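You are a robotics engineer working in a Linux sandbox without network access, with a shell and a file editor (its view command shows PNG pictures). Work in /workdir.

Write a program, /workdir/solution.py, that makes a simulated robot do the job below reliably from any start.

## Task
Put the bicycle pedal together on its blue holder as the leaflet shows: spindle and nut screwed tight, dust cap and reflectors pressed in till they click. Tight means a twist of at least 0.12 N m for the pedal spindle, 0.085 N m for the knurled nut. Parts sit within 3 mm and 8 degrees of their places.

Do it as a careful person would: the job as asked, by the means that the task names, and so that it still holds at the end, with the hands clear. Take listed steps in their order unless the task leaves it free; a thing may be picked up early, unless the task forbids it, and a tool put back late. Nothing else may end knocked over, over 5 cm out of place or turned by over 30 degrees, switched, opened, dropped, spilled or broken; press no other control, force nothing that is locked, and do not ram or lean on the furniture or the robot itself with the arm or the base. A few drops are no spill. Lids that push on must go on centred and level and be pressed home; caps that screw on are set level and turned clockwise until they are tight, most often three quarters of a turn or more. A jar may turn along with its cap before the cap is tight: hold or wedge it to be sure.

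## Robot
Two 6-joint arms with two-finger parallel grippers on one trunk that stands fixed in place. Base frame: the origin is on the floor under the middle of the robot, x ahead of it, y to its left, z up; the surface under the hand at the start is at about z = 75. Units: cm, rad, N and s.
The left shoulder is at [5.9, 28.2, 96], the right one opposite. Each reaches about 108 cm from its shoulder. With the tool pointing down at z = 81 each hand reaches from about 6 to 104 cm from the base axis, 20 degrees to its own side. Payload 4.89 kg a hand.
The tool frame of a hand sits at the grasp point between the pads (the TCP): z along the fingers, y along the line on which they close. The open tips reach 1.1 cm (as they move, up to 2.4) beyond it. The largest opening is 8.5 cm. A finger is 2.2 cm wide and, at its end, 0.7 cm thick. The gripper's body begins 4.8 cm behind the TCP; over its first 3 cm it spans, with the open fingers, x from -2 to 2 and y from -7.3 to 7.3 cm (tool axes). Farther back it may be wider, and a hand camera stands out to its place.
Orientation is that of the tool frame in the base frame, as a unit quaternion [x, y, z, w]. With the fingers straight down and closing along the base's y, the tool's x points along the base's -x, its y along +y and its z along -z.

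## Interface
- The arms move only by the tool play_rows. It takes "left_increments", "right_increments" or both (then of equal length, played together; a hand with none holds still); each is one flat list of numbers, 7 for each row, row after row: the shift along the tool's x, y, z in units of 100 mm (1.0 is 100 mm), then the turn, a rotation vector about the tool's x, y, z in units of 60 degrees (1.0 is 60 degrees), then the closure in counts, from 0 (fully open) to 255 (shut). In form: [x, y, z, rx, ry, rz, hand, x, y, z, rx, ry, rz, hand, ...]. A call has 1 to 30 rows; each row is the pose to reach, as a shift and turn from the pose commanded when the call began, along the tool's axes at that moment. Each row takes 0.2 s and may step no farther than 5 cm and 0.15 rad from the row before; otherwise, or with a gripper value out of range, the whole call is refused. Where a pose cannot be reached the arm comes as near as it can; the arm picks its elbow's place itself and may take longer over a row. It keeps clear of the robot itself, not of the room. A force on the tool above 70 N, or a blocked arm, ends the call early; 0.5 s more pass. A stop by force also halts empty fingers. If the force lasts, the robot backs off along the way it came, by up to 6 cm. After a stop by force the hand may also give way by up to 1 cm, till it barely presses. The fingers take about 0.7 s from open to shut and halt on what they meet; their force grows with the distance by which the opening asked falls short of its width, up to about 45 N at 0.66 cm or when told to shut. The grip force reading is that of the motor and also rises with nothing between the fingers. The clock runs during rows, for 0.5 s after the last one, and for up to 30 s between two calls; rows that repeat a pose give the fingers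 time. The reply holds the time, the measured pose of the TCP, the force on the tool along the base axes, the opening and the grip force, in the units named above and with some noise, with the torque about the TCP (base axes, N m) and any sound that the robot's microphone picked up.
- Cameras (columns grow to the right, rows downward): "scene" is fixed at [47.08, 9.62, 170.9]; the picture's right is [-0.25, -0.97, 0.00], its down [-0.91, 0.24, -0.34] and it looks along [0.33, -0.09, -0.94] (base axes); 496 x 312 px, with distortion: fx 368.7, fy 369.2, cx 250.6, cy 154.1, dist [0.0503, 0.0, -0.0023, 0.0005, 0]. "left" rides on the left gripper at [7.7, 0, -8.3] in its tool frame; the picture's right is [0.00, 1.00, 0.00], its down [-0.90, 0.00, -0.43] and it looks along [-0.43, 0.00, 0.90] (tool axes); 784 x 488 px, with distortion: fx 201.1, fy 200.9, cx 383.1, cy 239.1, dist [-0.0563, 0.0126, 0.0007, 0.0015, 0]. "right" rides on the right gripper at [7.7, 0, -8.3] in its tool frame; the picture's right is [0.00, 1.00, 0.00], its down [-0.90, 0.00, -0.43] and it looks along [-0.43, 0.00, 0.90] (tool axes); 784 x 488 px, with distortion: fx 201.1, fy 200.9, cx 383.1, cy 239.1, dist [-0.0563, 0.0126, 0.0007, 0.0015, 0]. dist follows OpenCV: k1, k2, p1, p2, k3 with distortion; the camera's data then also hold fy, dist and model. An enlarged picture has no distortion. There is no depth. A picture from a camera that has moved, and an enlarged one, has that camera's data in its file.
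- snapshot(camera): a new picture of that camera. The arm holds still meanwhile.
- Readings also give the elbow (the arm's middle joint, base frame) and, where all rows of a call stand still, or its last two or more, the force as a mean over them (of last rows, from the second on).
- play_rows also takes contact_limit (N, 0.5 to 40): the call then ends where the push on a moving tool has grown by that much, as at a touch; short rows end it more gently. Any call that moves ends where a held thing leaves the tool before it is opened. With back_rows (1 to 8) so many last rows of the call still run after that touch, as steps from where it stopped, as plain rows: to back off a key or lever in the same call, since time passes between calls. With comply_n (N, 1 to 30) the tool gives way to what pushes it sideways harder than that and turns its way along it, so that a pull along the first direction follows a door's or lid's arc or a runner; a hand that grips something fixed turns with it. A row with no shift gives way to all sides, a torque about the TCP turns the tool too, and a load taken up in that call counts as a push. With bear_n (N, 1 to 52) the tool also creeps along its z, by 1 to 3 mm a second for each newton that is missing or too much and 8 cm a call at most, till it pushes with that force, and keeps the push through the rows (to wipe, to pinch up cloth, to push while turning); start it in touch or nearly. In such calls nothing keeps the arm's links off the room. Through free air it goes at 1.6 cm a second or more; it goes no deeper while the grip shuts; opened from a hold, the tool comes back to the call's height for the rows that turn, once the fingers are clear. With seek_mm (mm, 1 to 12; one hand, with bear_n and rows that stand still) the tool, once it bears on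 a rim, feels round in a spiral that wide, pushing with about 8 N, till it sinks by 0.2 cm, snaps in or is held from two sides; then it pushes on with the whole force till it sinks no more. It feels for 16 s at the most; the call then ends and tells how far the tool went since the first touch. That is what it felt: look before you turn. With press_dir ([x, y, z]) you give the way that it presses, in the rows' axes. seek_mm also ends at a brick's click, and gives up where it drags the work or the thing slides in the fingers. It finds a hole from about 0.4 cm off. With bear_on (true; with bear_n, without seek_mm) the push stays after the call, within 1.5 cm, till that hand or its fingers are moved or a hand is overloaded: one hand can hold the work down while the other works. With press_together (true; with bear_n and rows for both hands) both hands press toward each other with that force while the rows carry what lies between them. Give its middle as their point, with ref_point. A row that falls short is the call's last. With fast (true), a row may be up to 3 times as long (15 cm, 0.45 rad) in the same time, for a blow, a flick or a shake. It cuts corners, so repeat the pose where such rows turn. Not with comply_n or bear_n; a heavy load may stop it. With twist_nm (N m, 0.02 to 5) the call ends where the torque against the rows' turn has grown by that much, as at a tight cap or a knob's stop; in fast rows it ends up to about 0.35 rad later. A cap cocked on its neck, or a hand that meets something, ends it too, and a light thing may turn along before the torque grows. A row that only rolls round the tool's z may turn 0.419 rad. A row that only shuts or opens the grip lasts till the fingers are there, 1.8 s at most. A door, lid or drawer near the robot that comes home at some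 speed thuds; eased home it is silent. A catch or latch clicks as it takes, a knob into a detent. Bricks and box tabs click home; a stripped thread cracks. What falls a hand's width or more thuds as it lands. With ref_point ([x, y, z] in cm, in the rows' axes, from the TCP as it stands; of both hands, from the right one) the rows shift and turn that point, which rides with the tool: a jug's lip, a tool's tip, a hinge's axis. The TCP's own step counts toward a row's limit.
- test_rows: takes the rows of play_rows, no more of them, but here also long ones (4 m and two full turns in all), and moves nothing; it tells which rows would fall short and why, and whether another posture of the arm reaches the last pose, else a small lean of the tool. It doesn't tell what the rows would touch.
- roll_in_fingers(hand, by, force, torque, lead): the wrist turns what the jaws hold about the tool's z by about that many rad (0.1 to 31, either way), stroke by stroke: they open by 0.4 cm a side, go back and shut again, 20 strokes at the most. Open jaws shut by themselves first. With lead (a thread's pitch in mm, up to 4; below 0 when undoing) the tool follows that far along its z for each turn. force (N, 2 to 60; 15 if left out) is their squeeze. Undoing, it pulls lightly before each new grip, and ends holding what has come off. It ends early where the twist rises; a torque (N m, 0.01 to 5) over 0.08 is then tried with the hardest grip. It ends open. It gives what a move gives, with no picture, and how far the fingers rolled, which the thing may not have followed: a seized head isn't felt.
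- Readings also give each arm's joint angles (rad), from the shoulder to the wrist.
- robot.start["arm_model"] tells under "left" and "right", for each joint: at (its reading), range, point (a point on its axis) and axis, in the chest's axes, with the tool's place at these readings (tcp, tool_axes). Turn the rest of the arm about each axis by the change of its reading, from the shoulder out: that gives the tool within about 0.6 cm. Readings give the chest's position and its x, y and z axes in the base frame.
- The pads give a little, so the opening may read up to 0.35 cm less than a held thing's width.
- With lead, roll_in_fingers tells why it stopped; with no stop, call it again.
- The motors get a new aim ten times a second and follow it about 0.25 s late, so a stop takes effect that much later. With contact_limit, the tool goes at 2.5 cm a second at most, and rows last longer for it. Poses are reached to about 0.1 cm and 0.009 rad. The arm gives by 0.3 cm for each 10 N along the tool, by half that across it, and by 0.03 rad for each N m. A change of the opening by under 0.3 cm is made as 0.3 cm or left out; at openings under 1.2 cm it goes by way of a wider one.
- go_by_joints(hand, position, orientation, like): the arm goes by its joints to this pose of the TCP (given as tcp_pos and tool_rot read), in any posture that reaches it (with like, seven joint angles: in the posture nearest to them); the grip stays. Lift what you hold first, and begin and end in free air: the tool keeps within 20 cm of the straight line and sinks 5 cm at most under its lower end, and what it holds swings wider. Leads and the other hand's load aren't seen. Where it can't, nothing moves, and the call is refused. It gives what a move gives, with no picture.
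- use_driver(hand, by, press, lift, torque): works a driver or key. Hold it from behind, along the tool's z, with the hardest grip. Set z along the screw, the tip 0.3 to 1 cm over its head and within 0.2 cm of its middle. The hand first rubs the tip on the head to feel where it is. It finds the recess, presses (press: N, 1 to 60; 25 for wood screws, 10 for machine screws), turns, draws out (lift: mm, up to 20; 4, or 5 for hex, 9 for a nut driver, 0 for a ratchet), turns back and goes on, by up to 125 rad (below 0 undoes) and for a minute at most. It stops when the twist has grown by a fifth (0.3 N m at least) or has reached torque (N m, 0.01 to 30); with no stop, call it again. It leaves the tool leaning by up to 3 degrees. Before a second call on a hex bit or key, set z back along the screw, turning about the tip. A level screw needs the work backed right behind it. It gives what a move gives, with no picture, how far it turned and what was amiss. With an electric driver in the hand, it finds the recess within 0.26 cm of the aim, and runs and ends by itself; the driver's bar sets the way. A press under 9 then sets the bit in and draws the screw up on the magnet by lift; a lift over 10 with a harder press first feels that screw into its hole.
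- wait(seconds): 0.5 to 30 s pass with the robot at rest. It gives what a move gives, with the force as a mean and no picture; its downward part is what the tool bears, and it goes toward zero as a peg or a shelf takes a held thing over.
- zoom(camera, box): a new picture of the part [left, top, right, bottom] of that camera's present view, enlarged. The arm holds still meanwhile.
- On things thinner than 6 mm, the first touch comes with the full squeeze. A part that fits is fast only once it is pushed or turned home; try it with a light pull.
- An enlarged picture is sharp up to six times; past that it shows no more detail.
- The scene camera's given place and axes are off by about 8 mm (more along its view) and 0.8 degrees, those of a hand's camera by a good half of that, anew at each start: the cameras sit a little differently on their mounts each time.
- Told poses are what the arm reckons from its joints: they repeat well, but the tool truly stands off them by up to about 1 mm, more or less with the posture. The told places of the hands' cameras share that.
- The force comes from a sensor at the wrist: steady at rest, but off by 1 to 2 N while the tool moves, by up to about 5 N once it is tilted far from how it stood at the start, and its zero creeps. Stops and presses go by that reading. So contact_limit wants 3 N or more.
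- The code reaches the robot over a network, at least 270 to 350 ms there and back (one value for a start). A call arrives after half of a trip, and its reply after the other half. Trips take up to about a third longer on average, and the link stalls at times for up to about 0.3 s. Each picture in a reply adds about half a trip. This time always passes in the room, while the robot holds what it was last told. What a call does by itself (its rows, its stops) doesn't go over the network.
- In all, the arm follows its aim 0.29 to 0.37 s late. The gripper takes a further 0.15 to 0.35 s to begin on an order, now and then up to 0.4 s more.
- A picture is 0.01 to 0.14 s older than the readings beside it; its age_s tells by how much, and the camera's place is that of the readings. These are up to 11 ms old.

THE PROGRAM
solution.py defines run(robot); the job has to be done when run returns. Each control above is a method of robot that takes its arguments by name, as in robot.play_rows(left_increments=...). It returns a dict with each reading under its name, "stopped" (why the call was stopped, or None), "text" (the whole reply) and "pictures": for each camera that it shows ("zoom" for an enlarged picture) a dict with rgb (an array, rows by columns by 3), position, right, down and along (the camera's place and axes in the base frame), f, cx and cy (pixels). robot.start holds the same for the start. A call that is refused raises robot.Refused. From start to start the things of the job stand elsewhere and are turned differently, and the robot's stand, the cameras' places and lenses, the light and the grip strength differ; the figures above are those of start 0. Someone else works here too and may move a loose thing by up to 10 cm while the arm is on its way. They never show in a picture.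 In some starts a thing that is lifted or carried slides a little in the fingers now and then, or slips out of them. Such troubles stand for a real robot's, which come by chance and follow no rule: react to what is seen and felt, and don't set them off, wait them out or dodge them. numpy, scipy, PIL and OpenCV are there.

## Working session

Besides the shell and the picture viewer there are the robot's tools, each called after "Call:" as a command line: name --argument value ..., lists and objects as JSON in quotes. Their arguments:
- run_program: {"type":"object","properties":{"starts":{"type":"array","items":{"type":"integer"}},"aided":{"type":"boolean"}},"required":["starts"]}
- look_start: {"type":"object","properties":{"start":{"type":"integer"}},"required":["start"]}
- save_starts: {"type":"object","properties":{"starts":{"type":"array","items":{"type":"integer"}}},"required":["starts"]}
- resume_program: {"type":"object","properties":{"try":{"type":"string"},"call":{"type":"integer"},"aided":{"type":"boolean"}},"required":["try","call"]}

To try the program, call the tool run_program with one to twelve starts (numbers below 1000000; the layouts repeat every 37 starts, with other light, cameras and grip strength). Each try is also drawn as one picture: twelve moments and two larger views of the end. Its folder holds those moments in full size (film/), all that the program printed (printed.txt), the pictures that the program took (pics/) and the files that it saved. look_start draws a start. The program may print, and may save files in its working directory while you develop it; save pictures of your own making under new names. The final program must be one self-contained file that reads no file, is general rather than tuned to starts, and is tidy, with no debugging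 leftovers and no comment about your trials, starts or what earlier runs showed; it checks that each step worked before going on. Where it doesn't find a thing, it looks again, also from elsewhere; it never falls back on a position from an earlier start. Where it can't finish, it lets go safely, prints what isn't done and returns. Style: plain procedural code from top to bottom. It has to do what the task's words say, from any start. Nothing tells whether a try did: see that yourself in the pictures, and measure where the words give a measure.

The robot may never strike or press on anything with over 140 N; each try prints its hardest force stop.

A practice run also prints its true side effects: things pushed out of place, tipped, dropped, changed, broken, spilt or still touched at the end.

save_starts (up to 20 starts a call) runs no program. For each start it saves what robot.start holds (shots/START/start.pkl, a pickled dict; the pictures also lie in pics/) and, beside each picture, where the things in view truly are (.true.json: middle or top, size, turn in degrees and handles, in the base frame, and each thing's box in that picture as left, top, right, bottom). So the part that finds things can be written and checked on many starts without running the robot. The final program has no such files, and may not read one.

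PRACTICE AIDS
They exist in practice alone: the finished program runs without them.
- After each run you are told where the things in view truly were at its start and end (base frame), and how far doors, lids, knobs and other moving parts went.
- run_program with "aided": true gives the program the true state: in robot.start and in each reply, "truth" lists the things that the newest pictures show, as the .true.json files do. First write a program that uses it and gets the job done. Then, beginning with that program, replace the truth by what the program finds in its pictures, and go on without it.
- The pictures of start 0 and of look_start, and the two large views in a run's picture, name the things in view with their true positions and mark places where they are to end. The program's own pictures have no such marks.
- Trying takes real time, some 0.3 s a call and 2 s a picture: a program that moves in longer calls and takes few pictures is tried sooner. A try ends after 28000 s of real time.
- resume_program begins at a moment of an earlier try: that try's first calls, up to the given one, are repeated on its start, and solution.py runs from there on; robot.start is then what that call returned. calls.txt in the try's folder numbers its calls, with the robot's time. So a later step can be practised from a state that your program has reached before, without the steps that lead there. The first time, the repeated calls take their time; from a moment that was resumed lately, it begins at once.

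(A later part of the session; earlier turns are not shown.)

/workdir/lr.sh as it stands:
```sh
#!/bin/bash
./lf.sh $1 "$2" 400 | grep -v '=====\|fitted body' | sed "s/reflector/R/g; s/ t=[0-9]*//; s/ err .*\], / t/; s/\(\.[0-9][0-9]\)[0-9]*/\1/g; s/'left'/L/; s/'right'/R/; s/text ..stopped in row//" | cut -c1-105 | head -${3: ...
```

```bash
cd /workdir; ls runs | tail -8; tail -25 runs/036_start81/printed.txt | cut -c1-220; echo; tail -32 runs/036_start81/moves.txt | cut -c1-260
```

```text
035_start78
035_start79
036_start80
036_start81
036_start82
036_start83
036_start84
036_start85
Stopped: a reflector does not click in. Not done: second reflector, last check of the body.

#837 t=2148 press reflector 2 15 -0.17 False
#838 t=2150.1 l n=8 {'bear_n': 25} p=[84.19 13.84 89.48] az=-0.5 tilt=0.5 F=[-1.2, 1.0, 24.2] M=[0.02, -0.11, -0.02] w=0.0 g=29.4 
#838 t=2150 press reflector 2 25 -0.22 False
#839 t=2152.7 l n=8 {'bear_n': 35} p=[84.23 13.85 89.44] az=-0.7 tilt=0.6 F=[-3.1, 2.0, 36.2] M=[0.0, -0.02, -0.11] w=0.0 g=30.5 
#839 t=2153 press reflector 2 35 -0.26 False
#840 t=2155.2 l n=8 {'bear_n': 50} p=[84.29 13.82 89.39] az=-0.9 tilt=0.8 F=[-5.9, 3.3, 50.1] M=[-0.04, 0.07, -0.26] w=0.0 g=30.4 
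#840 t=2155 press reflector 2 50 -0.31 False
#840 t=2155 pressed reflector 2 ('left', (-0.4151348466990612), 0) -0.31 False
#841 t=2156.4 l n=1  p=[84.27 13.81 89.45] az=-0.7 tilt=0.5 F=[-1.5, 1.2, 25.0] M=[-0.02, -0.07, -0.09] w=0.0 g=29.7 
#842 t=2157.6 l n=1  p=[84.16 13.8  89.56] az=-0.5 tilt=-0.1 F=[-0.1, 0.1, 1.1] M=[-0.03, -0.06, -0.01] w=0.0 g=29.2 
#843 t=2158.8 l n=1  p=[84.12 13.8  90.89] az=-0.5 tilt=-0.2 F=[-0.9, -0.5, 0.5] M=[0.07, -0.14, -0.04] w=0.0 g=29.7 
#844 t=2160.0 l n=1  p=[84.1  13.81 93.16] az=-0.5 tilt=-0.2 F=[-0.5, -0.6, 0.6] M=[0.09, -0.09, -0.03] w=0.0 g=29.8 
#845 t=2161.2 l n=1  p=[84.17 13.74 93.19] az=-0.5 tilt=0.2 F=[-1.0, -0.3, 0.2] M=[0.03, -0.16, -0.02] w=0.0 g=30.1 
#846 t=2162.3 l n=1  p=[84.18 13.75 93.07] az=-0.5 tilt=0.2 F=[-0.8, -0.4, 0.3] M=[0.04, -0.13, 0.01] w=0.0 g=29.9 
#847 t=2164.3 l n=5 {'contact_limit': 8} p=[84.17 13.77 90.78] az=-0.2 tilt=-0.5 F=[-0.3, -0.2, 1.0] M=[0.02, -0.06, 0.0] w=0.0 g=30.2 
#848 t=2166.1 l n=4 {'contact_limit': 5} p=[84.16 13.88 89.54] az=-0.2 tilt=0.3 F=[-0.6, 1.6, 5.8] M=[0.1, -0.01, 0.01] w=0.0 g=29.8 
#849 t=2168.7 l n=8 {'bear_n': 15} p=[84.16 13.91 89.49] az=-0.2 tilt=0.6 F=[-1.9, 2.3, 14.6] M=[0.12, -0.01, -0.05] w=0.0 g=29.5 
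#849 t=2169 press reflector 2 15 -0.21 False
#850 t=2171.2 l n=8 {'bear_n': 25} p=[84.19 13.91 89.46] az=-0.3 tilt=0.8 F=[-3.7, 3.2, 24.7] M=[0.07, 0.07, -0.14] w=0.0 g=30.1 
#850 t=2171 press reflector 2 25 -0.24 False
#851 t=2173.8 l n=8 {'bear_n': 35} p=[84.27 13.9  89.42] az=-0.5 tilt=0.9 F=[-3.1, 3.9, 33.8] M=[0.04, 0.08, -0.16] w=0.0 g=30.0 
#851 t=2174 press reflector 2 35 -0.28 False
#852 t=2176.4 l n=8 {'bear_n': 50} p=[84.32 13.93 89.36] az=-0.8 tilt=0.8 F=[-4.8, 4.9, 49.5] M=[0.04, 0.21, -0.22] w=0.0 g=29.5 
#852 t=2176 press reflector 2 50 -0.34 False
#852 t=2176 pressed reflector 2 ('left', (-0.4151348466990612), 0) -0.34 False
#853 t=2177.6 l n=1  p=[84.29 13.9  89.44] az=-0.5 tilt=0.5 F=[-0.5, 2.9, 25.7] M=[0.07, -0.06, -0.04] w=0.0 g=29.8 
#854 t=2178.8 l n=1  p=[84.17 13.84 89.54] az=-0.3 tilt=0.1 F=[-0.2, 1.6, 2.8] M=[0.04, -0.15, 0.01] w=0.0 g=29.7 
#855 t=2179.9 l n=1  p=[84.12 13.79 90.78] az=-0.3 tilt=-0.1 F=[-0.6, -0.4, 0.1] M=[0.04, -0.08, -0.02] w=0.0 g=29.9 
#855 t=2180 STOPPED a reflector does not click in
#856 t=2180    truth reflector:[84.2, 13.2, 84.8] z82.3 y89 t180 | reflector:[84.1, 4.4, 84.8] z82.3 y89 t0 | holder:[84.1, 8.9, 78.0] z76.2 y-90 t0
#857 t=2181.5 l n=1  p=[84.13 13.81 93.18] az=-0.3 tilt=-0.1 F=[-0.3, -0.8, 0.4] M=[0.12, -0.05, -0.02] w=0.0 g=29.6 
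#858 t=2185.3 l n=14  p=[44.98 47.97 99.79] az=-0.1 tilt=10.4 F=[-0.4, 0.0, 0.2] M=[0.02, -0.08, -0.02] w=0.0 g=29.7 
```

```bash
cd /workdir; grep -n 'heard\|set reflector 2\|plan reflector 2\|LOST\|fitted reflector' runs/036_start81/moves.txt | tail -24 | cut -c1-260; echo; grep -n '^#8[23][0-9]' runs/036_start81/moves.txt | cut -c1-230 | head -40
```

```text
781:#667 t=1620 plan reflector 2 ('left', False, 4.2, (150.0), -15, ([-0.54,  0.  ,  2.18]), (2.9192707158577793)) [96.93  5.72 76.54]
813:#705 t=1749 plan reflector 2 ('left', np.True_, 4.2, (88.937), 45, ([0.9 , 0.  , 2.18]), (2.8000086962530486)) [73.41 23.14 76.54]
826:#720 t=1801 plan reflector 2 ('left', np.True_, 4.2, (89.334), -45, ([-0.9 ,  0.  ,  2.18]), (2.800006349338916)) [73.24 18.17 76.54]
841:#735 t=1856.0 l n=4  p=[83.13 16.09 95.72] az=-90.6 tilt=44.7 F=[-0.2, -1.6, 1.0] M=[0.28, 0.02, 0.04] w=2.81 g=0.2 ['heard: thud']
842:#735 t=1856    text ['heard: thud']
845:#736 t=1858 LOST reflector 2
846:#737 t=1858 fitted reflector 2 0.02 [0.04 4.44 6.74] 89.4 reflector:[79.1, 20.3, 76.5] z76.2 y168 t90
851:#741 t=1863 fitted reflector 2 0.04 [0.02 4.44 6.09] 89.6 reflector:[79.1, 20.3, 76.5] z76.2 y168 t90
857:#749 t=1878 plan reflector 2 ('left', np.True_, 4.2, (78.924), -40, ([-0.9 ,  0.  ,  2.18]), (2.8000181369621857)) [78.62 17.75 76.54]
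871:#763 t=1936.7 l n=4  p=[83.93 15.81 95.57] az=-90.5 tilt=49.9 F=[0.8, -1.4, 0.4] M=[0.21, 0.11, -0.04] w=2.76 g=0.1 ['heard: thud']
872:#763 t=1937    text ['heard: thud']
875:#764 t=1939 LOST reflector 2
876:#765 t=1939 fitted reflector 2 0.02 [0.03 4.45 6.59] 89.6 reflector:[80.6, 18.9, 78.7] z76.2 y-92 t0
881:#769 t=1944 fitted reflector 2 0.04 [0.01 4.45 6.09] 89.6 reflector:[80.6, 18.9, 78.7] z76.2 y-92 t0
887:#777 t=1958 plan reflector 2 ('left', np.True_, 4.3, (-3.145), 3, ([0. , 0. , 1.8]), (1.2000118088396374)) [80.59 18.79 76.25]
898:#788 t=2005.7 l n=4  p=[84.07 13.29 96.9 ] az=-0.3 tilt=3.1 F=[-0.4, 0.2, 0.3] M=[-0.04, -0.06, -0.01] w=1.8 g=0.1 ['heard: thud']
899:#788 t=2006    text ['heard: thud']
902:#789 t=2007 LOST reflector 2
903:#790 t=2007 fitted reflector 2 0.0 [0.03 4.57 6.95] 89.6 reflector:[85.3, 18.2, 76.5] z76.2 y-15 t90
908:#794 t=2010 fitted reflector 2 0.04 [0.01 4.44 6.08] 89.6 reflector:[85.3, 18.2, 76.5] z76.2 y-15 t90
914:#802 t=2024 plan reflector 2 ('left', np.True_, 4.2, (-27.904), 45, ([0.9 , 0.  , 2.18]), (2.800018003268827)) [87.52 16.98 76.54]
924:#814 t=2074 plan reflector 2 ('left', np.True_, 4.2, (-27.93), 45, ([0.9 , 0.  , 2.18]), (2.8000181528163233)) [87.51 16.98 76.54]
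940:#828 t=2131 set reflector 2 False foot 7.5 enough 9.0 [-0.4, -4.0, 2.4]
944:#832 t=2135 fitted reflector 2 0.29 [-0.05  4.49  6.48] 89.6 reflector:[84.1, 13.3, 84.8] z82.3 y90 t180

930:#820 t=2113 sight reflector 2 l 0.13 err (([-0.06,  0.1 ,  0.04]), 90, (15.0)) 
931:#821 t=2115.1 l n=4 {'contact_limit': 4} p=[82.99 19.34 78.61] az=-27.9 tilt=45.0 F=[1.3, -0.4, 1.8] M=[0.13, 0.1, -0.01] w=2.81 g=0.0 ["stopped in row 4 (left hand): the force on the tool changed by as much as was asked; the 
932:#822 t=2116.7 l n=1  p=[82.97 19.34 78.65] az=-27.9 tilt=45.0 F=[0.6, -0.2, 1.7] M=[0.08, 0.05, -0.04] w=1.63 g=37.1 
933:#823 t=2119.1 l n=7  p=[83.02 19.27 97.39] az=-28.3 tilt=44.6 F=[0.6, 0.5, -0.2] M=[0.01, -0.01, -0.08] w=1.63 g=36.9 
934:#824 t=2124.5 l n=22  p=[84.21 15.42 95.95] az=89.7 tilt=-45.0 F=[0.9, -1.3, 1.3] M=[0.32, 0.13, -0.08] w=1.63 g=36.7 
935:#825 t=2124 held reflector 2 0.27 [0.13 0.07 0.13] true slide (([0.06, 0.2 , 0.04]), 178, (-0.3)) 
936:#826 t=2124 tower left 0.62 [84.12  8.92 76.25] -0.2 holder:[84.1, 8.9, 78.0] z76.2 y-90 t0
937:#826 t=2124 fitted body 0.5 [-0.03  0.    5.3 ] 89.6 body:[84.1, 8.9, 84.5] z81.5 y90 t0
938:#827 t=2127.4 l n=4  p=[84.26 15.57 92.89] az=89.6 tilt=-45.0 F=[0.6, -1.6, 1.4] M=[0.37, 0.09, -0.04] w=1.6 g=36.7 
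939:#828 t=2130.6 l n=11 {'contact_limit': 5} p=[84.26 15.62 88.86] az=89.6 tilt=-45.1 F=[-0.4, -4.0, 2.4] M=[0.33, 0.03, 0.03] w=1.6 g=37.1 
940:#828 t=2131 set reflector 2 False foot 7.5 enough 9.0 [-0.4, -4.0, 2.4]
941:#829 t=2132.2 l n=1  p=[84.19 15.7  88.85] az=89.6 tilt=-45.1 F=[0.2, -1.7, 1.5] M=[0.38, 0.06, 0.03] w=2.4 g=0.0 
942:#830 t=2134.0 l n=4  p=[84.22 18.16 91.31] az=89.5 tilt=-45.1 F=[0.9, -1.6, 1.0] M=[0.3, 0.13, -0.08] w=2.4 g=0.1 
943:#831 t=2135.2 l n=1  p=[84.21 18.14 93.2 ] az=89.6 tilt=-45.1 F=[0.0, -1.4, 0.8] M=[0.26, 0.04, 0.02] w=2.4 g=0.1 
944:#832 t=2135 fitted reflector 2 0.29 [-0.05  4.49  6.48] 89.6 reflector:[84.1, 13.3, 84.8] z82.3 y90 t180
945:#833 t=2139.7 l n=15  p=[84.19 13.79 93.17] az=-0.5 tilt=0.1 F=[-0.3, -0.2, -0.1] M=[0.0, -0.03, -0.02] w=0.0 g=30.0 
946:#834 t=2140.9 l n=1  p=[84.18 13.82 93.11] az=-0.5 tilt=0.1 F=[-0.5, 0.1, 0.5] M=[-0.02, -0.04, 0.0] w=0.0 g=29.7 
947:#835 t=2142.8 l n=5 {'contact_limit': 8} p=[84.15 13.73 90.89] az=-0.5 tilt=0.1 F=[-0.6, -0.2, 0.3] M=[0.05, -0.1, 0.01] w=0.0 g=29.6 
948:#836 t=2144.9 l n=5 {'contact_limit': 5} p=[84.21 13.8  89.61] az=-0.5 tilt=-0.2 F=[-0.6, -0.4, 1.9] M=[0.04, -0.08, -0.02] w=0.0 g=29.8 ["stopped in row 5 (left hand): the force on the tool changed by as much as was asked; th
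949:#837 t=2147.5 l n=8 {'bear_n': 15} p=[84.21 13.82 89.53] az=-0.5 tilt=-0.0 F=[-1.2, -0.6, 14.7] M=[0.02, -0.09, -0.03] w=0.0 g=29.4 
950:#837 t=2148 press reflector 2 15 -0.17 False
951:#838 t=2150.1 l n=8 {'bear_n': 25} p=[84.19 13.84 89.48] az=-0.5 tilt=0.5 F=[-1.2, 1.0, 24.2] M=[0.02, -0.11, -0.02] w=0.0 g=29.4 
952:#838 t=2150 press reflector 2 25 -0.22 False
953:#839 t=2152.7 l n=8 {'bear_n': 35} p=[84.23 13.85 89.44] az=-0.7 tilt=0.6 F=[-3.1, 2.0, 36.2] M=[0.0, -0.02, -0.11] w=0.0 g=30.5 
954:#839 t=2153 press reflector 2 35 -0.26 False
```

```bash
cd /workdir; grep -h 'pressed reflector' runs/03[0-6]*/moves.txt runs/02[5-9]*/moves.txt | cut -c1-120 | awk '{print $(NF-1), $NF}' | sort | uniq -c | sort -k2,2g | head -70; echo; grep -n 'press\|heard' runs/036_start82/moves.txt | tail -24 | cut -c1-200; grep 'truth' runs/036_start82/moves.txt | tail -2 | cut -c1-250
```

```text
      1 -0.34 False
      1 -0.33 False
      1 -0.32 False
      1 -0.31 False
      2 -0.23 False
      1 -0.15 True
      1 -0.14 True
      1 -0.13 True
      3 -0.09 True
      1 -0.06 True
      1 0.01 True
      1 0.04 True

549:#464 t=947    text ['heard: thud']
576:#490 t=1022.2 r n=4  p=[82.42 -0.47 96.14] az=0.9 tilt=45.0 F=[0.3, 1.2, -2.3] M=[-0.23, -0.22, -0.11] w=1.79 g=0.0 ['heard: thud']
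577:#490 t=1022    text ['heard: thud']
619:#528 t=1112.2 r n=4 {'contact_limit': 5} p=[84.17 -0.89 89.82] az=0.3 tilt=0.2 F=[-0.3, -1.0, 0.0] M=[0.13, -0.06, -0.01] w=0.0 g=31.0 ['heard: snap', "stopped in row 4 (right hand): the force on 
620:#528 t=1112    text ['heard: snap']
621:#528 t=1112 pressed reflector 1 ('right', (0.6726146359100085), 0) 0.01 True
636:#541 t=1132.9 r n=4  p=[84.71  4.41 97.02] az=0.6 tilt=14.7 F=[-0.1, -0.2, -0.4] M=[0.0, -0.04, -0.01] w=1.79 g=0.0 ['heard: thud']
637:#541 t=1133    text ['heard: thud']
662:#566 t=1207.3 r n=4  p=[84.98 -1.92 94.72] az=90.9 tilt=39.7 F=[0.5, -0.4, -1.0] M=[0.1, 0.04, 0.08] w=2.82 g=0.1 ['heard: thud']
663:#566 t=1207    text ['heard: thud']
709:#613 t=1354.6 l n=3  p=[84.14 10.46 95.94] az=-89.7 tilt=44.6 F=[1.1, 0.9, 0.0] M=[-0.19, 0.16, -0.1] w=2.82 g=0.1 ['heard: thud']
710:#613 t=1355    text ['heard: thud']
757:#660 t=1494.2 l n=4  p=[81.52  9.04 95.79] az=0.3 tilt=45.0 F=[-0.2, 0.2, 1.4] M=[-0.04, 0.13, -0.12] w=1.79 g=0.2 ['heard: thud']
758:#660 t=1494    text ['heard: thud']
797:#695 t=1574 press reflector 2 15 -0.18 False
799:#696 t=1577 press reflector 2 25 -0.22 False
801:#697 t=1579 press reflector 2 35 -0.28 False
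803:#698 t=1582 press reflector 2 50 -0.33 False
804:#698 t=1582 pressed reflector 2 ('left', (0.06217978120668022), 0) -0.33 False
814:#707 t=1596 press reflector 2 15 -0.24 False
816:#708 t=1598 press reflector 2 25 -0.28 False
818:#709 t=1600 press reflector 2 35 -0.28 False
820:#710 t=1603 press reflector 2 50 -0.32 False
821:#710 t=1603 pressed reflector 2 ('left', (0.06217978120668022), 0) -0.32 False
#530 t=1113    truth cap:[84.2, 4.0, 88.6] z87.6 y-17 t0 | reflector:[84.2, -0.4, 84.8] z82.3 y90 t0 | reflector:[92.5, -26.0, 79.1] z76.6 y-90 t0 | holder:[84.1, 4.0, 78.0] z76.2 y-90 t0
#714 t=1607    truth reflector:[84.1, -0.4, 84.9] z82.4 y89 t1 | reflector:[84.3, 8.4, 84.7] z82.2 y-89 t179 | holder:[84.1, 4.0, 78.0] z76.2 y-90 t0
```

```bash
cd /workdir; for f in runs/0{2,3}*/moves.txt; do grep -H 'pressed reflector\|fitted reflector [12] 0\.[1-9]' $f | awk -v f=$f '{print}' ; done | sed 's#runs/##; s#/moves.txt##' | grep -B1 'pressed' | grep -v '^--' | sed 's/reflector/R/g; s/ t=[0-9]*//; s/\(\.[0-9][0-9]\)[0-9]*/\1/g' | cut -c1-130 | tail -70
```

```text
021_start0:#500 pressed R 1 ('right', (0.0), 0) -0.09 True
021_start0:#526 pressed R 2 ('left', (1.0), 0) -0.1 True
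023_start11:#378 fitted R 1 0.71 [ 0.18 -4.42  5.6 ] 89.7 R:[84.0, -5.5, 84.9] z82.4 y-91 t0
023_start11:#383 pressed R 1 ('right', (-0.33), 0) -0.13 True
023_start13:#395 fitted R 1 0.68 [ 0.17 -4.4   6.06] 90.3 R:[84.2, -5.5, 84.9] z82.4 y-89 t0
023_start13:#400 pressed R 1 ('right', (0.30), 0) -0.06 True
023_start13:#424 fitted R 2 0.69 [0.15 4.48 6.06] 90.4 R:[84.1, 3.3, 84.9] z82.4 y-90 t0
023_start13:#430 pressed R 2 ('left', (0.43), 0) 0.19 True
023_start4:#391 fitted R 1 0.4 [-0.19 -4.45  7.33] 89.5 R:[84.1, -0.5, 84.9] z82.4 y-91 t0
023_start4:#396 pressed R 1 ('right', (-0.46), 0) -0.1 True
024_start1:#440 fitted R 1 0.61 [-0.02 -4.39  6.09] 88.8 R:[88.7, 4.5, 84.9] z82.4 y-93 t0
024_start1:#447 pressed R 1 ('left', (-1.22), 10) -0.0 True
024_start1:#473 fitted R 2 0.58 [0.34 4.37 6.17] 86.7 R:[89.2, 13.3, 84.9] z82.4 y-93 t0
024_start1:#480 pressed R 2 ('left', (-3.34), 0) -0.0 True
024_start10:#389 fitted R 1 0.64 [-0.19 -4.49  6.1 ] 89.4 R:[84.0, -0.5, 84.9] z82.4 y-93 t0
024_start10:#394 pressed R 1 ('right', (-0.62), 0) -0.21 True
024_start10:#414 fitted R 2 0.41 [-0.03  4.33  6.62] 89.5 R:[84.3, 8.3, 84.9] z82.4 y-91 t0
024_start10:#420 pressed R 2 ('left', (-0.52), 0) -0.0 True
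024_start12:#388 fitted R 1 0.65 [0.12 4.31 6.18] -91.6 R:[84.1, 8.4, 84.9] z82.4 y-91 t0
024_start12:#395 pressed R 1 ('left', (-1.60), 0) -0.04 True
024_start12:#416 fitted R 2 0.7 [ 0.02 -4.4   5.73] -91.4 R:[83.7, -0.4, 84.9] z82.4 y-92 t0
024_start12:#421 pressed R 2 ('right', (-1.37), 0) -0.16 True
024_start15:#396 fitted R 1 0.44 [-0.07 -4.34  5.86] 87.7 R:[83.8, 4.6, 84.9] z82.4 y-95 t0
024_start15:#403 pressed R 1 ('left', (-2.34), 0) -0.28 True
024_start18:#380 fitted R 1 0.54 [-0.12  4.37  6.19] -90.8 R:[84.0, 3.4, 84.9] z82.4 y-90 t0
024_start18:#387 pressed R 1 ('left', (-0.82), 0) -0.21 True
024_start18:#412 fitted R 2 0.69 [ 0.1  -4.49  5.93] -90.7 R:[84.0, -5.5, 84.9] z82.4 y-89 t0
024_start18:#416 pressed R 2 ('right', (-0.69), 0) 0.06 True
024_start3:#416 fitted R 1 0.54 [-0.06 -4.44  5.97] 90.2 R:[83.8, -0.6, 84.9] z82.4 y-93 t0
024_start3:#421 pressed R 1 ('right', (0.21), 0) -0.14 True
024_start3:#450 fitted R 2 0.55 [-0.    4.38  6.31] 89.8 R:[84.1, 8.3, 84.9] z82.4 y-91 t0
024_start3:#457 pressed R 2 ('left', (-0.20), 0) -0.08 True
024_start6:#381 fitted R 1 0.72 [0.13 4.43 5.88] -90.3 R:[84.1, -1.5, 84.9] z82.4 y-89 t0
024_start6:#386 pressed R 1 ('right', (-0.26), 0) -0.15 True
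024_start6:#406 fitted R 2 0.51 [ 0.01 -4.4   6.15] -90.2 R:[84.1, -10.4, 84.9] z82.4 y-89 t0
024_start6:#411 pressed R 2 ('right', (-0.16), 0) -0.1 True
024_start8:#410 fitted R 1 0.58 [ 0.15 -4.41  5.63] 89.8 R:[83.9, -0.5, 84.9] z82.4 y-90 t0
024_start8:#415 pressed R 1 ('right', (-0.15), 0) -0.14 True
035_start76:#547 fitted R 1 0.51 [ 0.11 -4.54  6.18] 90.0 R:[84.0, -0.4, 84.8] z82.3 y-90 t179
035_start76:#555 pressed R 1 ('right', (-0.00), 0) -0.23 False
035_start77:#615 fitted R 1 0.27 [-0.03 -4.34  6.17] 89.9 R:[84.1, -0.5, 84.9] z82.4 y-91 t0
035_start77:#620 pressed R 1 ('right', (-0.14), 0) -0.09 True
035_start77:#667 fitted R 2 0.62 [0.13 4.34 6.06] 88.2 R:[84.2, 8.4, 84.9] z82.4 y-90 t0
035_start77:#674 pressed R 2 ('left', (-1.78), 0) -0.09 True
035_start78:#544 fitted R 1 0.47 [-0.27 -4.44  6.97] 89.8 R:[83.9, -0.4, 84.9] z82.4 y-91 t0
035_start78:#548 pressed R 1 ('right', (-0.17), 0) 0.04 True
035_start79:#536 fitted R 1 0.56 [ 0.2  -4.41  5.77] 89.9 R:[83.9, 4.6, 84.9] z82.4 y-91 t0
035_start79:#543 pressed R 1 ('left', (-0.12), 0) -0.06 True
036_start80:#560 fitted R 1 0.58 [0.1  4.42 5.93] -91.1 R:[84.0, -1.5, 84.9] z82.4 y89 t0
036_start80:#565 pressed R 1 ('right', (-1.14), 0) -0.09 True
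036_start80:#730 fitted R 2 0.26 [-0.05 -4.46  6.12] -90.6 R:[84.0, -10.5, 84.8] z82.3 y90 t180
036_start80:#738 pressed R 2 ('right', (-0.58), 0) -0.23 False
036_start81:#634 fitted R 1 0.47 [ 0.08 -4.28  5.8 ] 92.1 R:[84.1, 4.5, 84.9] z82.4 y90 t0
036_start81:#638 pressed R 1 ('left', (2.11), 0) -0.13 True
036_start81:#832 fitted R 2 0.29 [-0.05  4.49  6.48] 89.6 R:[84.1, 13.3, 84.8] z82.3 y90 t180
036_start81:#840 pressed R 2 ('left', (-0.41), 0) -0.31 False
036_start81:#852 pressed R 2 ('left', (-0.41), 0) -0.34 False
036_start82:#524 fitted R 1 0.7 [ 0.22 -4.48  5.93] 90.7 R:[84.2, -0.4, 84.9] z82.4 y90 t0
036_start82:#528 pressed R 1 ('right', (0.67), 0) 0.01 True
036_start82:#690 fitted R 2 0.26 [-0.4   4.37  7.49] 90.1 R:[84.0, 8.5, 84.8] z82.3 y-88 t180
036_start82:#698 pressed R 2 ('left', (0.06), 0) -0.33 False
036_start82:#710 pressed R 2 ('left', (0.06), 0) -0.32 False
036_start84:#561 fitted R 1 0.22 [ 0.07 -4.49  6.65] 90.4 R:[83.9, -0.3, 84.9] z82.4 y-90 t0
036_start84:#568 pressed R 1 ('right', (0.41), 0) -0.14 True
036_start84:#895 fitted R 2 0.59 [0.08 4.45 6.53] 90.0 R:[83.8, 8.6, 84.9] z82.4 y91 t0
036_start84:#900 pressed R 2 ('left', (-0.02), 0) -0.15 True
```

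```bash
cd /workdir; ls runs/036_start81 runs/036_start81/film; ls runs/036_start81/pics | tail -30 | tr '\n' ' '; echo; cat off.py; cat mont.py
```

```text
runs/036_start81:
calls.txt
film
film.png
log.txt
moves.txt
pics
printed.txt
s0000.pkl
s0039.pkl
s0136.pkl
s0155.pkl
s0186.pkl
s0205.pkl
s0224.pkl
s0257.pkl
s0358.pkl
s0385.pkl
s0389.pkl
s0640.pkl
solution.py
v0003_overlook.pkl
v0005_overlook.pkl
v0007_overlook.pkl
v0009_gauge.pkl
v0011_gauge.pkl
v0015_gauge.pkl
v0017_gauge.pkl
v0019_gauge.pkl
v0021_gauge.pkl
v0024_overlook.pkl
v0026_overlook.pkl
v0028_gauge.pkl
v0030_gauge.pkl
v0032_gauge.pkl
v0034_gauge.pkl
v0036_gauge.pkl
v0038_gauge.pkl
v0042_sight.pkl
v0045_sight.pkl
v0049_sight_held.pkl
v0050_sight_tower.pkl
v0057_on_tower.pkl
v0061_sight_tower.pkl
v0110_sight_tower.pkl
v0111_sight_hexagon.pkl
v0140_sight.pkl
v0143_sight.pkl
v0147_sight_held.pkl
v0148_sight_tower.pkl
v0154_on_tower.pkl
v0158_sight.pkl
v0161_sight.pkl
v0165_sight_held.pkl
v0166_sight_tower.pkl
v0174_on_tower.pkl
v0190_sight.pkl
v0193_sight.pkl
v0197_sight_held.pkl
v0198_sight_tower.pkl
v0204_on_tower.pkl
v0209_sight.pkl
v0212_sight.pkl
v0216_sight_held.pkl
v0217_sight_tower.pkl
v0223_on_tower.pkl
v0228_sight.pkl
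v0231_sight.pkl
v0235_sight_held.pkl
v0236_sight_tower.pkl
v0244_on_tower.pkl
v0261_sight.pkl
v0264_sight.pkl
v0268_sight_held.pkl
v0269_sight_tower.pkl
v0276_on_tower.pkl
v0280_sight_tower.pkl
v0361_sight.pkl
v0364_sight.pkl
v0368_sight_held.pkl
v0369_sight_tower.pkl
v0375_on_tower.pkl
v0388_sight_tower.pkl
v0393_sight.pkl
v0396_sight.pkl
v0403_overlook.pkl
v0405_overlook.pkl
v0407_overlook.pkl
v0409_overlook.pkl
v0412_sight.pkl
v0415_overlook.pkl
v0417_overlook.pkl
v0419_overlook.pkl
v0421_overlook.pkl
v0424_sight.pkl
v0427_sight.pkl
v0438_overlook.pkl
v0440_overlook.pkl
v0442_overlook.pkl
v0444_overlook.pkl
v0447_sight.pkl
v0450_sight.pkl
v0458_overlook.pkl
v0460_overlook.pkl
v0462_overlook.pkl
v0464_overlook.pkl
v0467_sight.pkl
v0470_sight.pkl
v0477_overlook.pkl
v0479_overlook.pkl
v0481_overlook.pkl
v0483_overlook.pkl
v0486_sight.pkl
v0489_overlook.pkl
v0491_overlook.pkl
v0493_overlook.pkl
v0495_overlook.pkl
v0498_sight.pkl
v0501_sight.pkl
v0511_overlook.pkl
v0513_overlook.pkl
v0515_overlook.pkl
v0517_overlook.pkl
v0520_sight.pkl
v0523_sight.pkl
v0531_overlook.pkl
v0533_overlook.pkl
v0535_overlook.pkl
v0537_overlook.pkl
v0541_sight.pkl
v0544_sight.pkl
v0547_overlook.pkl
v0549_overlook.pkl
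v0551_overlook.pkl
v0553_overlook.pkl
v0556_sight.pkl
v0559_sight.pkl
v0565_sight_held.pkl
v0566_sight_tower.pkl
v0577_sight_tower.pkl
v0578_on_tower.pkl
v0581_sight_tower.pkl
v0582_on_tower.pkl
v0584_overlook.pkl
v0586_overlook.pkl
v0588_overlook.pkl
v0590_overlook.pkl
v0593_sight.pkl
v0596_sight.pkl
v0611_overlook.pkl
v0613_overlook.pkl
v0615_overlook.pkl
v0617_overlook.pkl
v0620_sight.pkl
v0623_sight.pkl
v0627_sight_held.pkl
v0628_sight_tower.pkl
v0634_on_tower.pkl
v0645_sight.pkl
v0648_sight.pkl
v0654_on_tower.pkl
v0657_sight_tower.pkl
v0658_on_tower.pkl
v0661_overlook.pkl
v0663_overlook.pkl
v0665_overlook.pkl
v0667_overlook.pkl
v0673_sight.pkl
v0676_sight.pkl
v0687_overlook.pkl
v0689_overlook.pkl
v0691_overlook.pkl
v0693_overlook.pkl
v0695_overlook.pkl
v0697_overlook.pkl
v0699_overlook.pkl
v0701_overlook.pkl
v0703_overlook.pkl
v0705_overlook.pkl
v0708_sight.pkl
v0711_sight.pkl
v0714_overlook.pkl
v0716_overlook.pkl
v0718_overlook.pkl
v0720_overlook.pkl
v0724_sight.pkl
v0727_sight.pkl
v0737_on_tower.pkl
v0740_sight_tower.pkl
v0741_on_tower.pkl
v0743_overlook.pkl
v0745_overlook.pkl
v0747_overlook.pkl
v0749_overlook.pkl
v0752_sight.pkl
v0755_sight.pkl
v0765_on_tower.pkl
v0768_sight_tower.pkl
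v0769_on_tower.pkl
v0771_overlook.pkl
v0773_overlook.pkl
v0775_overlook.pkl
v0777_overlook.pkl
v0780_sight.pkl
v0783_sight.pkl
v0790_on_tower.pkl
v0793_sight_tower.pkl
v0794_on_tower.pkl
v0796_overlook.pkl
v0798_overlook.pkl
v0800_overlook.pkl
v0802_overlook.pkl
v0805_sight.pkl
v0808_overlook.pkl
v0810_overlook.pkl
v0812_overlook.pkl
v0814_overlook.pkl
v0817_sight.pkl
v0820_sight.pkl
v0825_sight_held.pkl
v0826_sight_tower.pkl
v0832_on_tower.pkl

runs/036_start81/film:
00_0s.png
01_52s.png
02_117s.png
03_193s.png
04_302s.png
05_470s.png
06_720s.png
07_943s.png
08_1191s.png
09_1467s.png
10_1831s.png
11_2185s.png
861_zoom.json 861_zoom.png 863_zoom.json 863_zoom.png 865_zoom.json 865_zoom.png 867_zoom.json 867_zoom.png 871_zoom.json 871_zoom.png 874_zoom.json 874_zoom.png 876_zoom.json 876_zoom.png 878_zoom.json 878_zoom.png 880_zoom.json 880_zoom.png 883_zoom.json 883_zoom.png 886_zoom.json 886_zoom.png 891_zoom.json 891_zoom.png 892_zoom.json 892_zoom.png 898_zoom.json 898_zoom.png 923_left.json 923_left.png 
# offline harness
import sys,glob,time,pickle
sys.path.insert(0,'/workdir')
from vw import load
from mont import mont
exec(''.join(open('/workdir/src/'+f).read() for f in ('a_base.py','b_plan.py','c_vision.py','d_move.py','e_sight.py','f_steps.py')))
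np.set_printoptions(precision=2, suppress=True, linewidth=220)
NAMES={'seal ring':'seal','spacer sleeve':'sleeve','pedal body':'body','pedal spindle':'spindle','knurled nut':'nut','dust cap':'cap','pedal reflector':'reflector','pedal holder':'holder'}
D={}
def note(*a): print(*a)
def index(run): return [(int(f.split('/')[-1][1:5]),f.split('/')[-1][6:-4]) for f in sorted(glob.glob(f'/workdir/runs/{run}/v*.pkl'))]
def enter(run,n,mount=None):
    d=load(run,n); S.update(d['state']); S.update(hulls={},mistakes=[]); S.setdefault('board',{'left':76.2,'right':76.2}); S['failed']=[]; S['stands']=list(S['stands'].values()) if isinstance(S.get('stands'),dict) else S.get('stands') or []
    h=d['hand']; S['reply']={h+'_tcp_pos':d['pose'][0],h+'_tool_rot':Rotation.from_matrix(d['pose'][1]).as_quat(),h+'_grip_width':d['width']}
    if mount is not None: S['mount']=mount
    elif not S['mount']: S['mount']={'left':np.zeros(6),'right':np.zeros(6)}
    if 'tint' not in d['state'] and D.get('tintrun')!=run:
        D['tintrun']=run; S['tint']={}; S['last seen']={}
        for m,t in index(run)[:16]:
            if t=='overlook':
                e=load(run,m); wood=np.median(e['pic']['rgb'].reshape(-1,3),axis=0)+1
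                S['tint'].setdefault(e['hand'],np.clip([1.07,1,0.87]/(wood/wood[1]),0.88,1.12))
    d['view']=view_of(h,d['pic']); return d
def truths(d,name): return [t for t in d['truth'] if NAMES.get(t['name'],t['name'])==kind(name)]
def overlay(view,things,others=(),sc=1,label='',sp=None):
    im=cv2.resize((255*(view['rgb'][...,::-1]/255.)**0.8).astype(np.uint8),None,fx=sc,fy=sc,interpolation=cv2.INTER_CUBIC)
    if things:
        e=outline(view,things,list(others),sp or 6*pixel_size(view,things[0][1]))
        for (u,v),s in zip(project(view,e['points']),e['sign']): cv2.circle(im,(int(round((u+.5)*sc-.5)),int(round((v+.5)*sc-.5))),1,(255,0,255) if s else (0,255,0),-1)
    im=im[::-1,::-1].copy(); cv2.putText(im,label,(5,22),0,0.7,(255,255,0),2); return im
def cal(run,tag='cal'):
    out={}; M={'left':np.zeros(6),'right':np.zeros(6)}
    for h in SIDE:
        ds=[d for d in (enter(run,n,M) for n,t in index(run) if t in tag.split(',')) if d['hand']==h]
        S['holder']=ds[0]['state']['holder']; t0=time.time()
        ok=calibrate(h,[d['view'] for d in ds]); out[h]=(S['holder'],ds)
    return M,out
def note_hunt(name,found):
    for sc,p,Q in sorted(found[1:],key=lambda f:-f[0])[:2]: print('  hunt',name,round(sc,2),p-S['holder'][0],Q[2,2].round(1),round(heading(Q[:,0])))
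def note_sight(*a): pass
def note_held(*a): print('held',a[:4])
def true_brief(*a): return ''
def brief(*a): return ''
def true_of(*a): return None
import sys,cv2,numpy as np
def mont(files,out,cols=2,scale=1.0):
    ims=[cv2.imread(f) if isinstance(f,str) else f for f in files]
    ims=[cv2.resize(i,None,fx=scale,fy=scale,interpolation=cv2.INTER_CUBIC if scale>1 else cv2.INTER_AREA) for i in ims]
    h=max(i.shape[0] for i in ims);w=max(i.shape[1] for i in ims)
    rows=(len(ims)+cols-1)//cols
    M=np.zeros((rows*h,cols*w,3),np.uint8)
    for k,i in enumerate(ims):
        M[k//cols*h:k//cols*h+i.shape[0],k%cols*w:k%cols*w+i.shape[1]]=i
    cv2.imwrite(out,M)
if __name__=='__main__':
    mont(sys.argv[4:],sys.argv[1],int(sys.argv[2]),float(sys.argv[3]))
```

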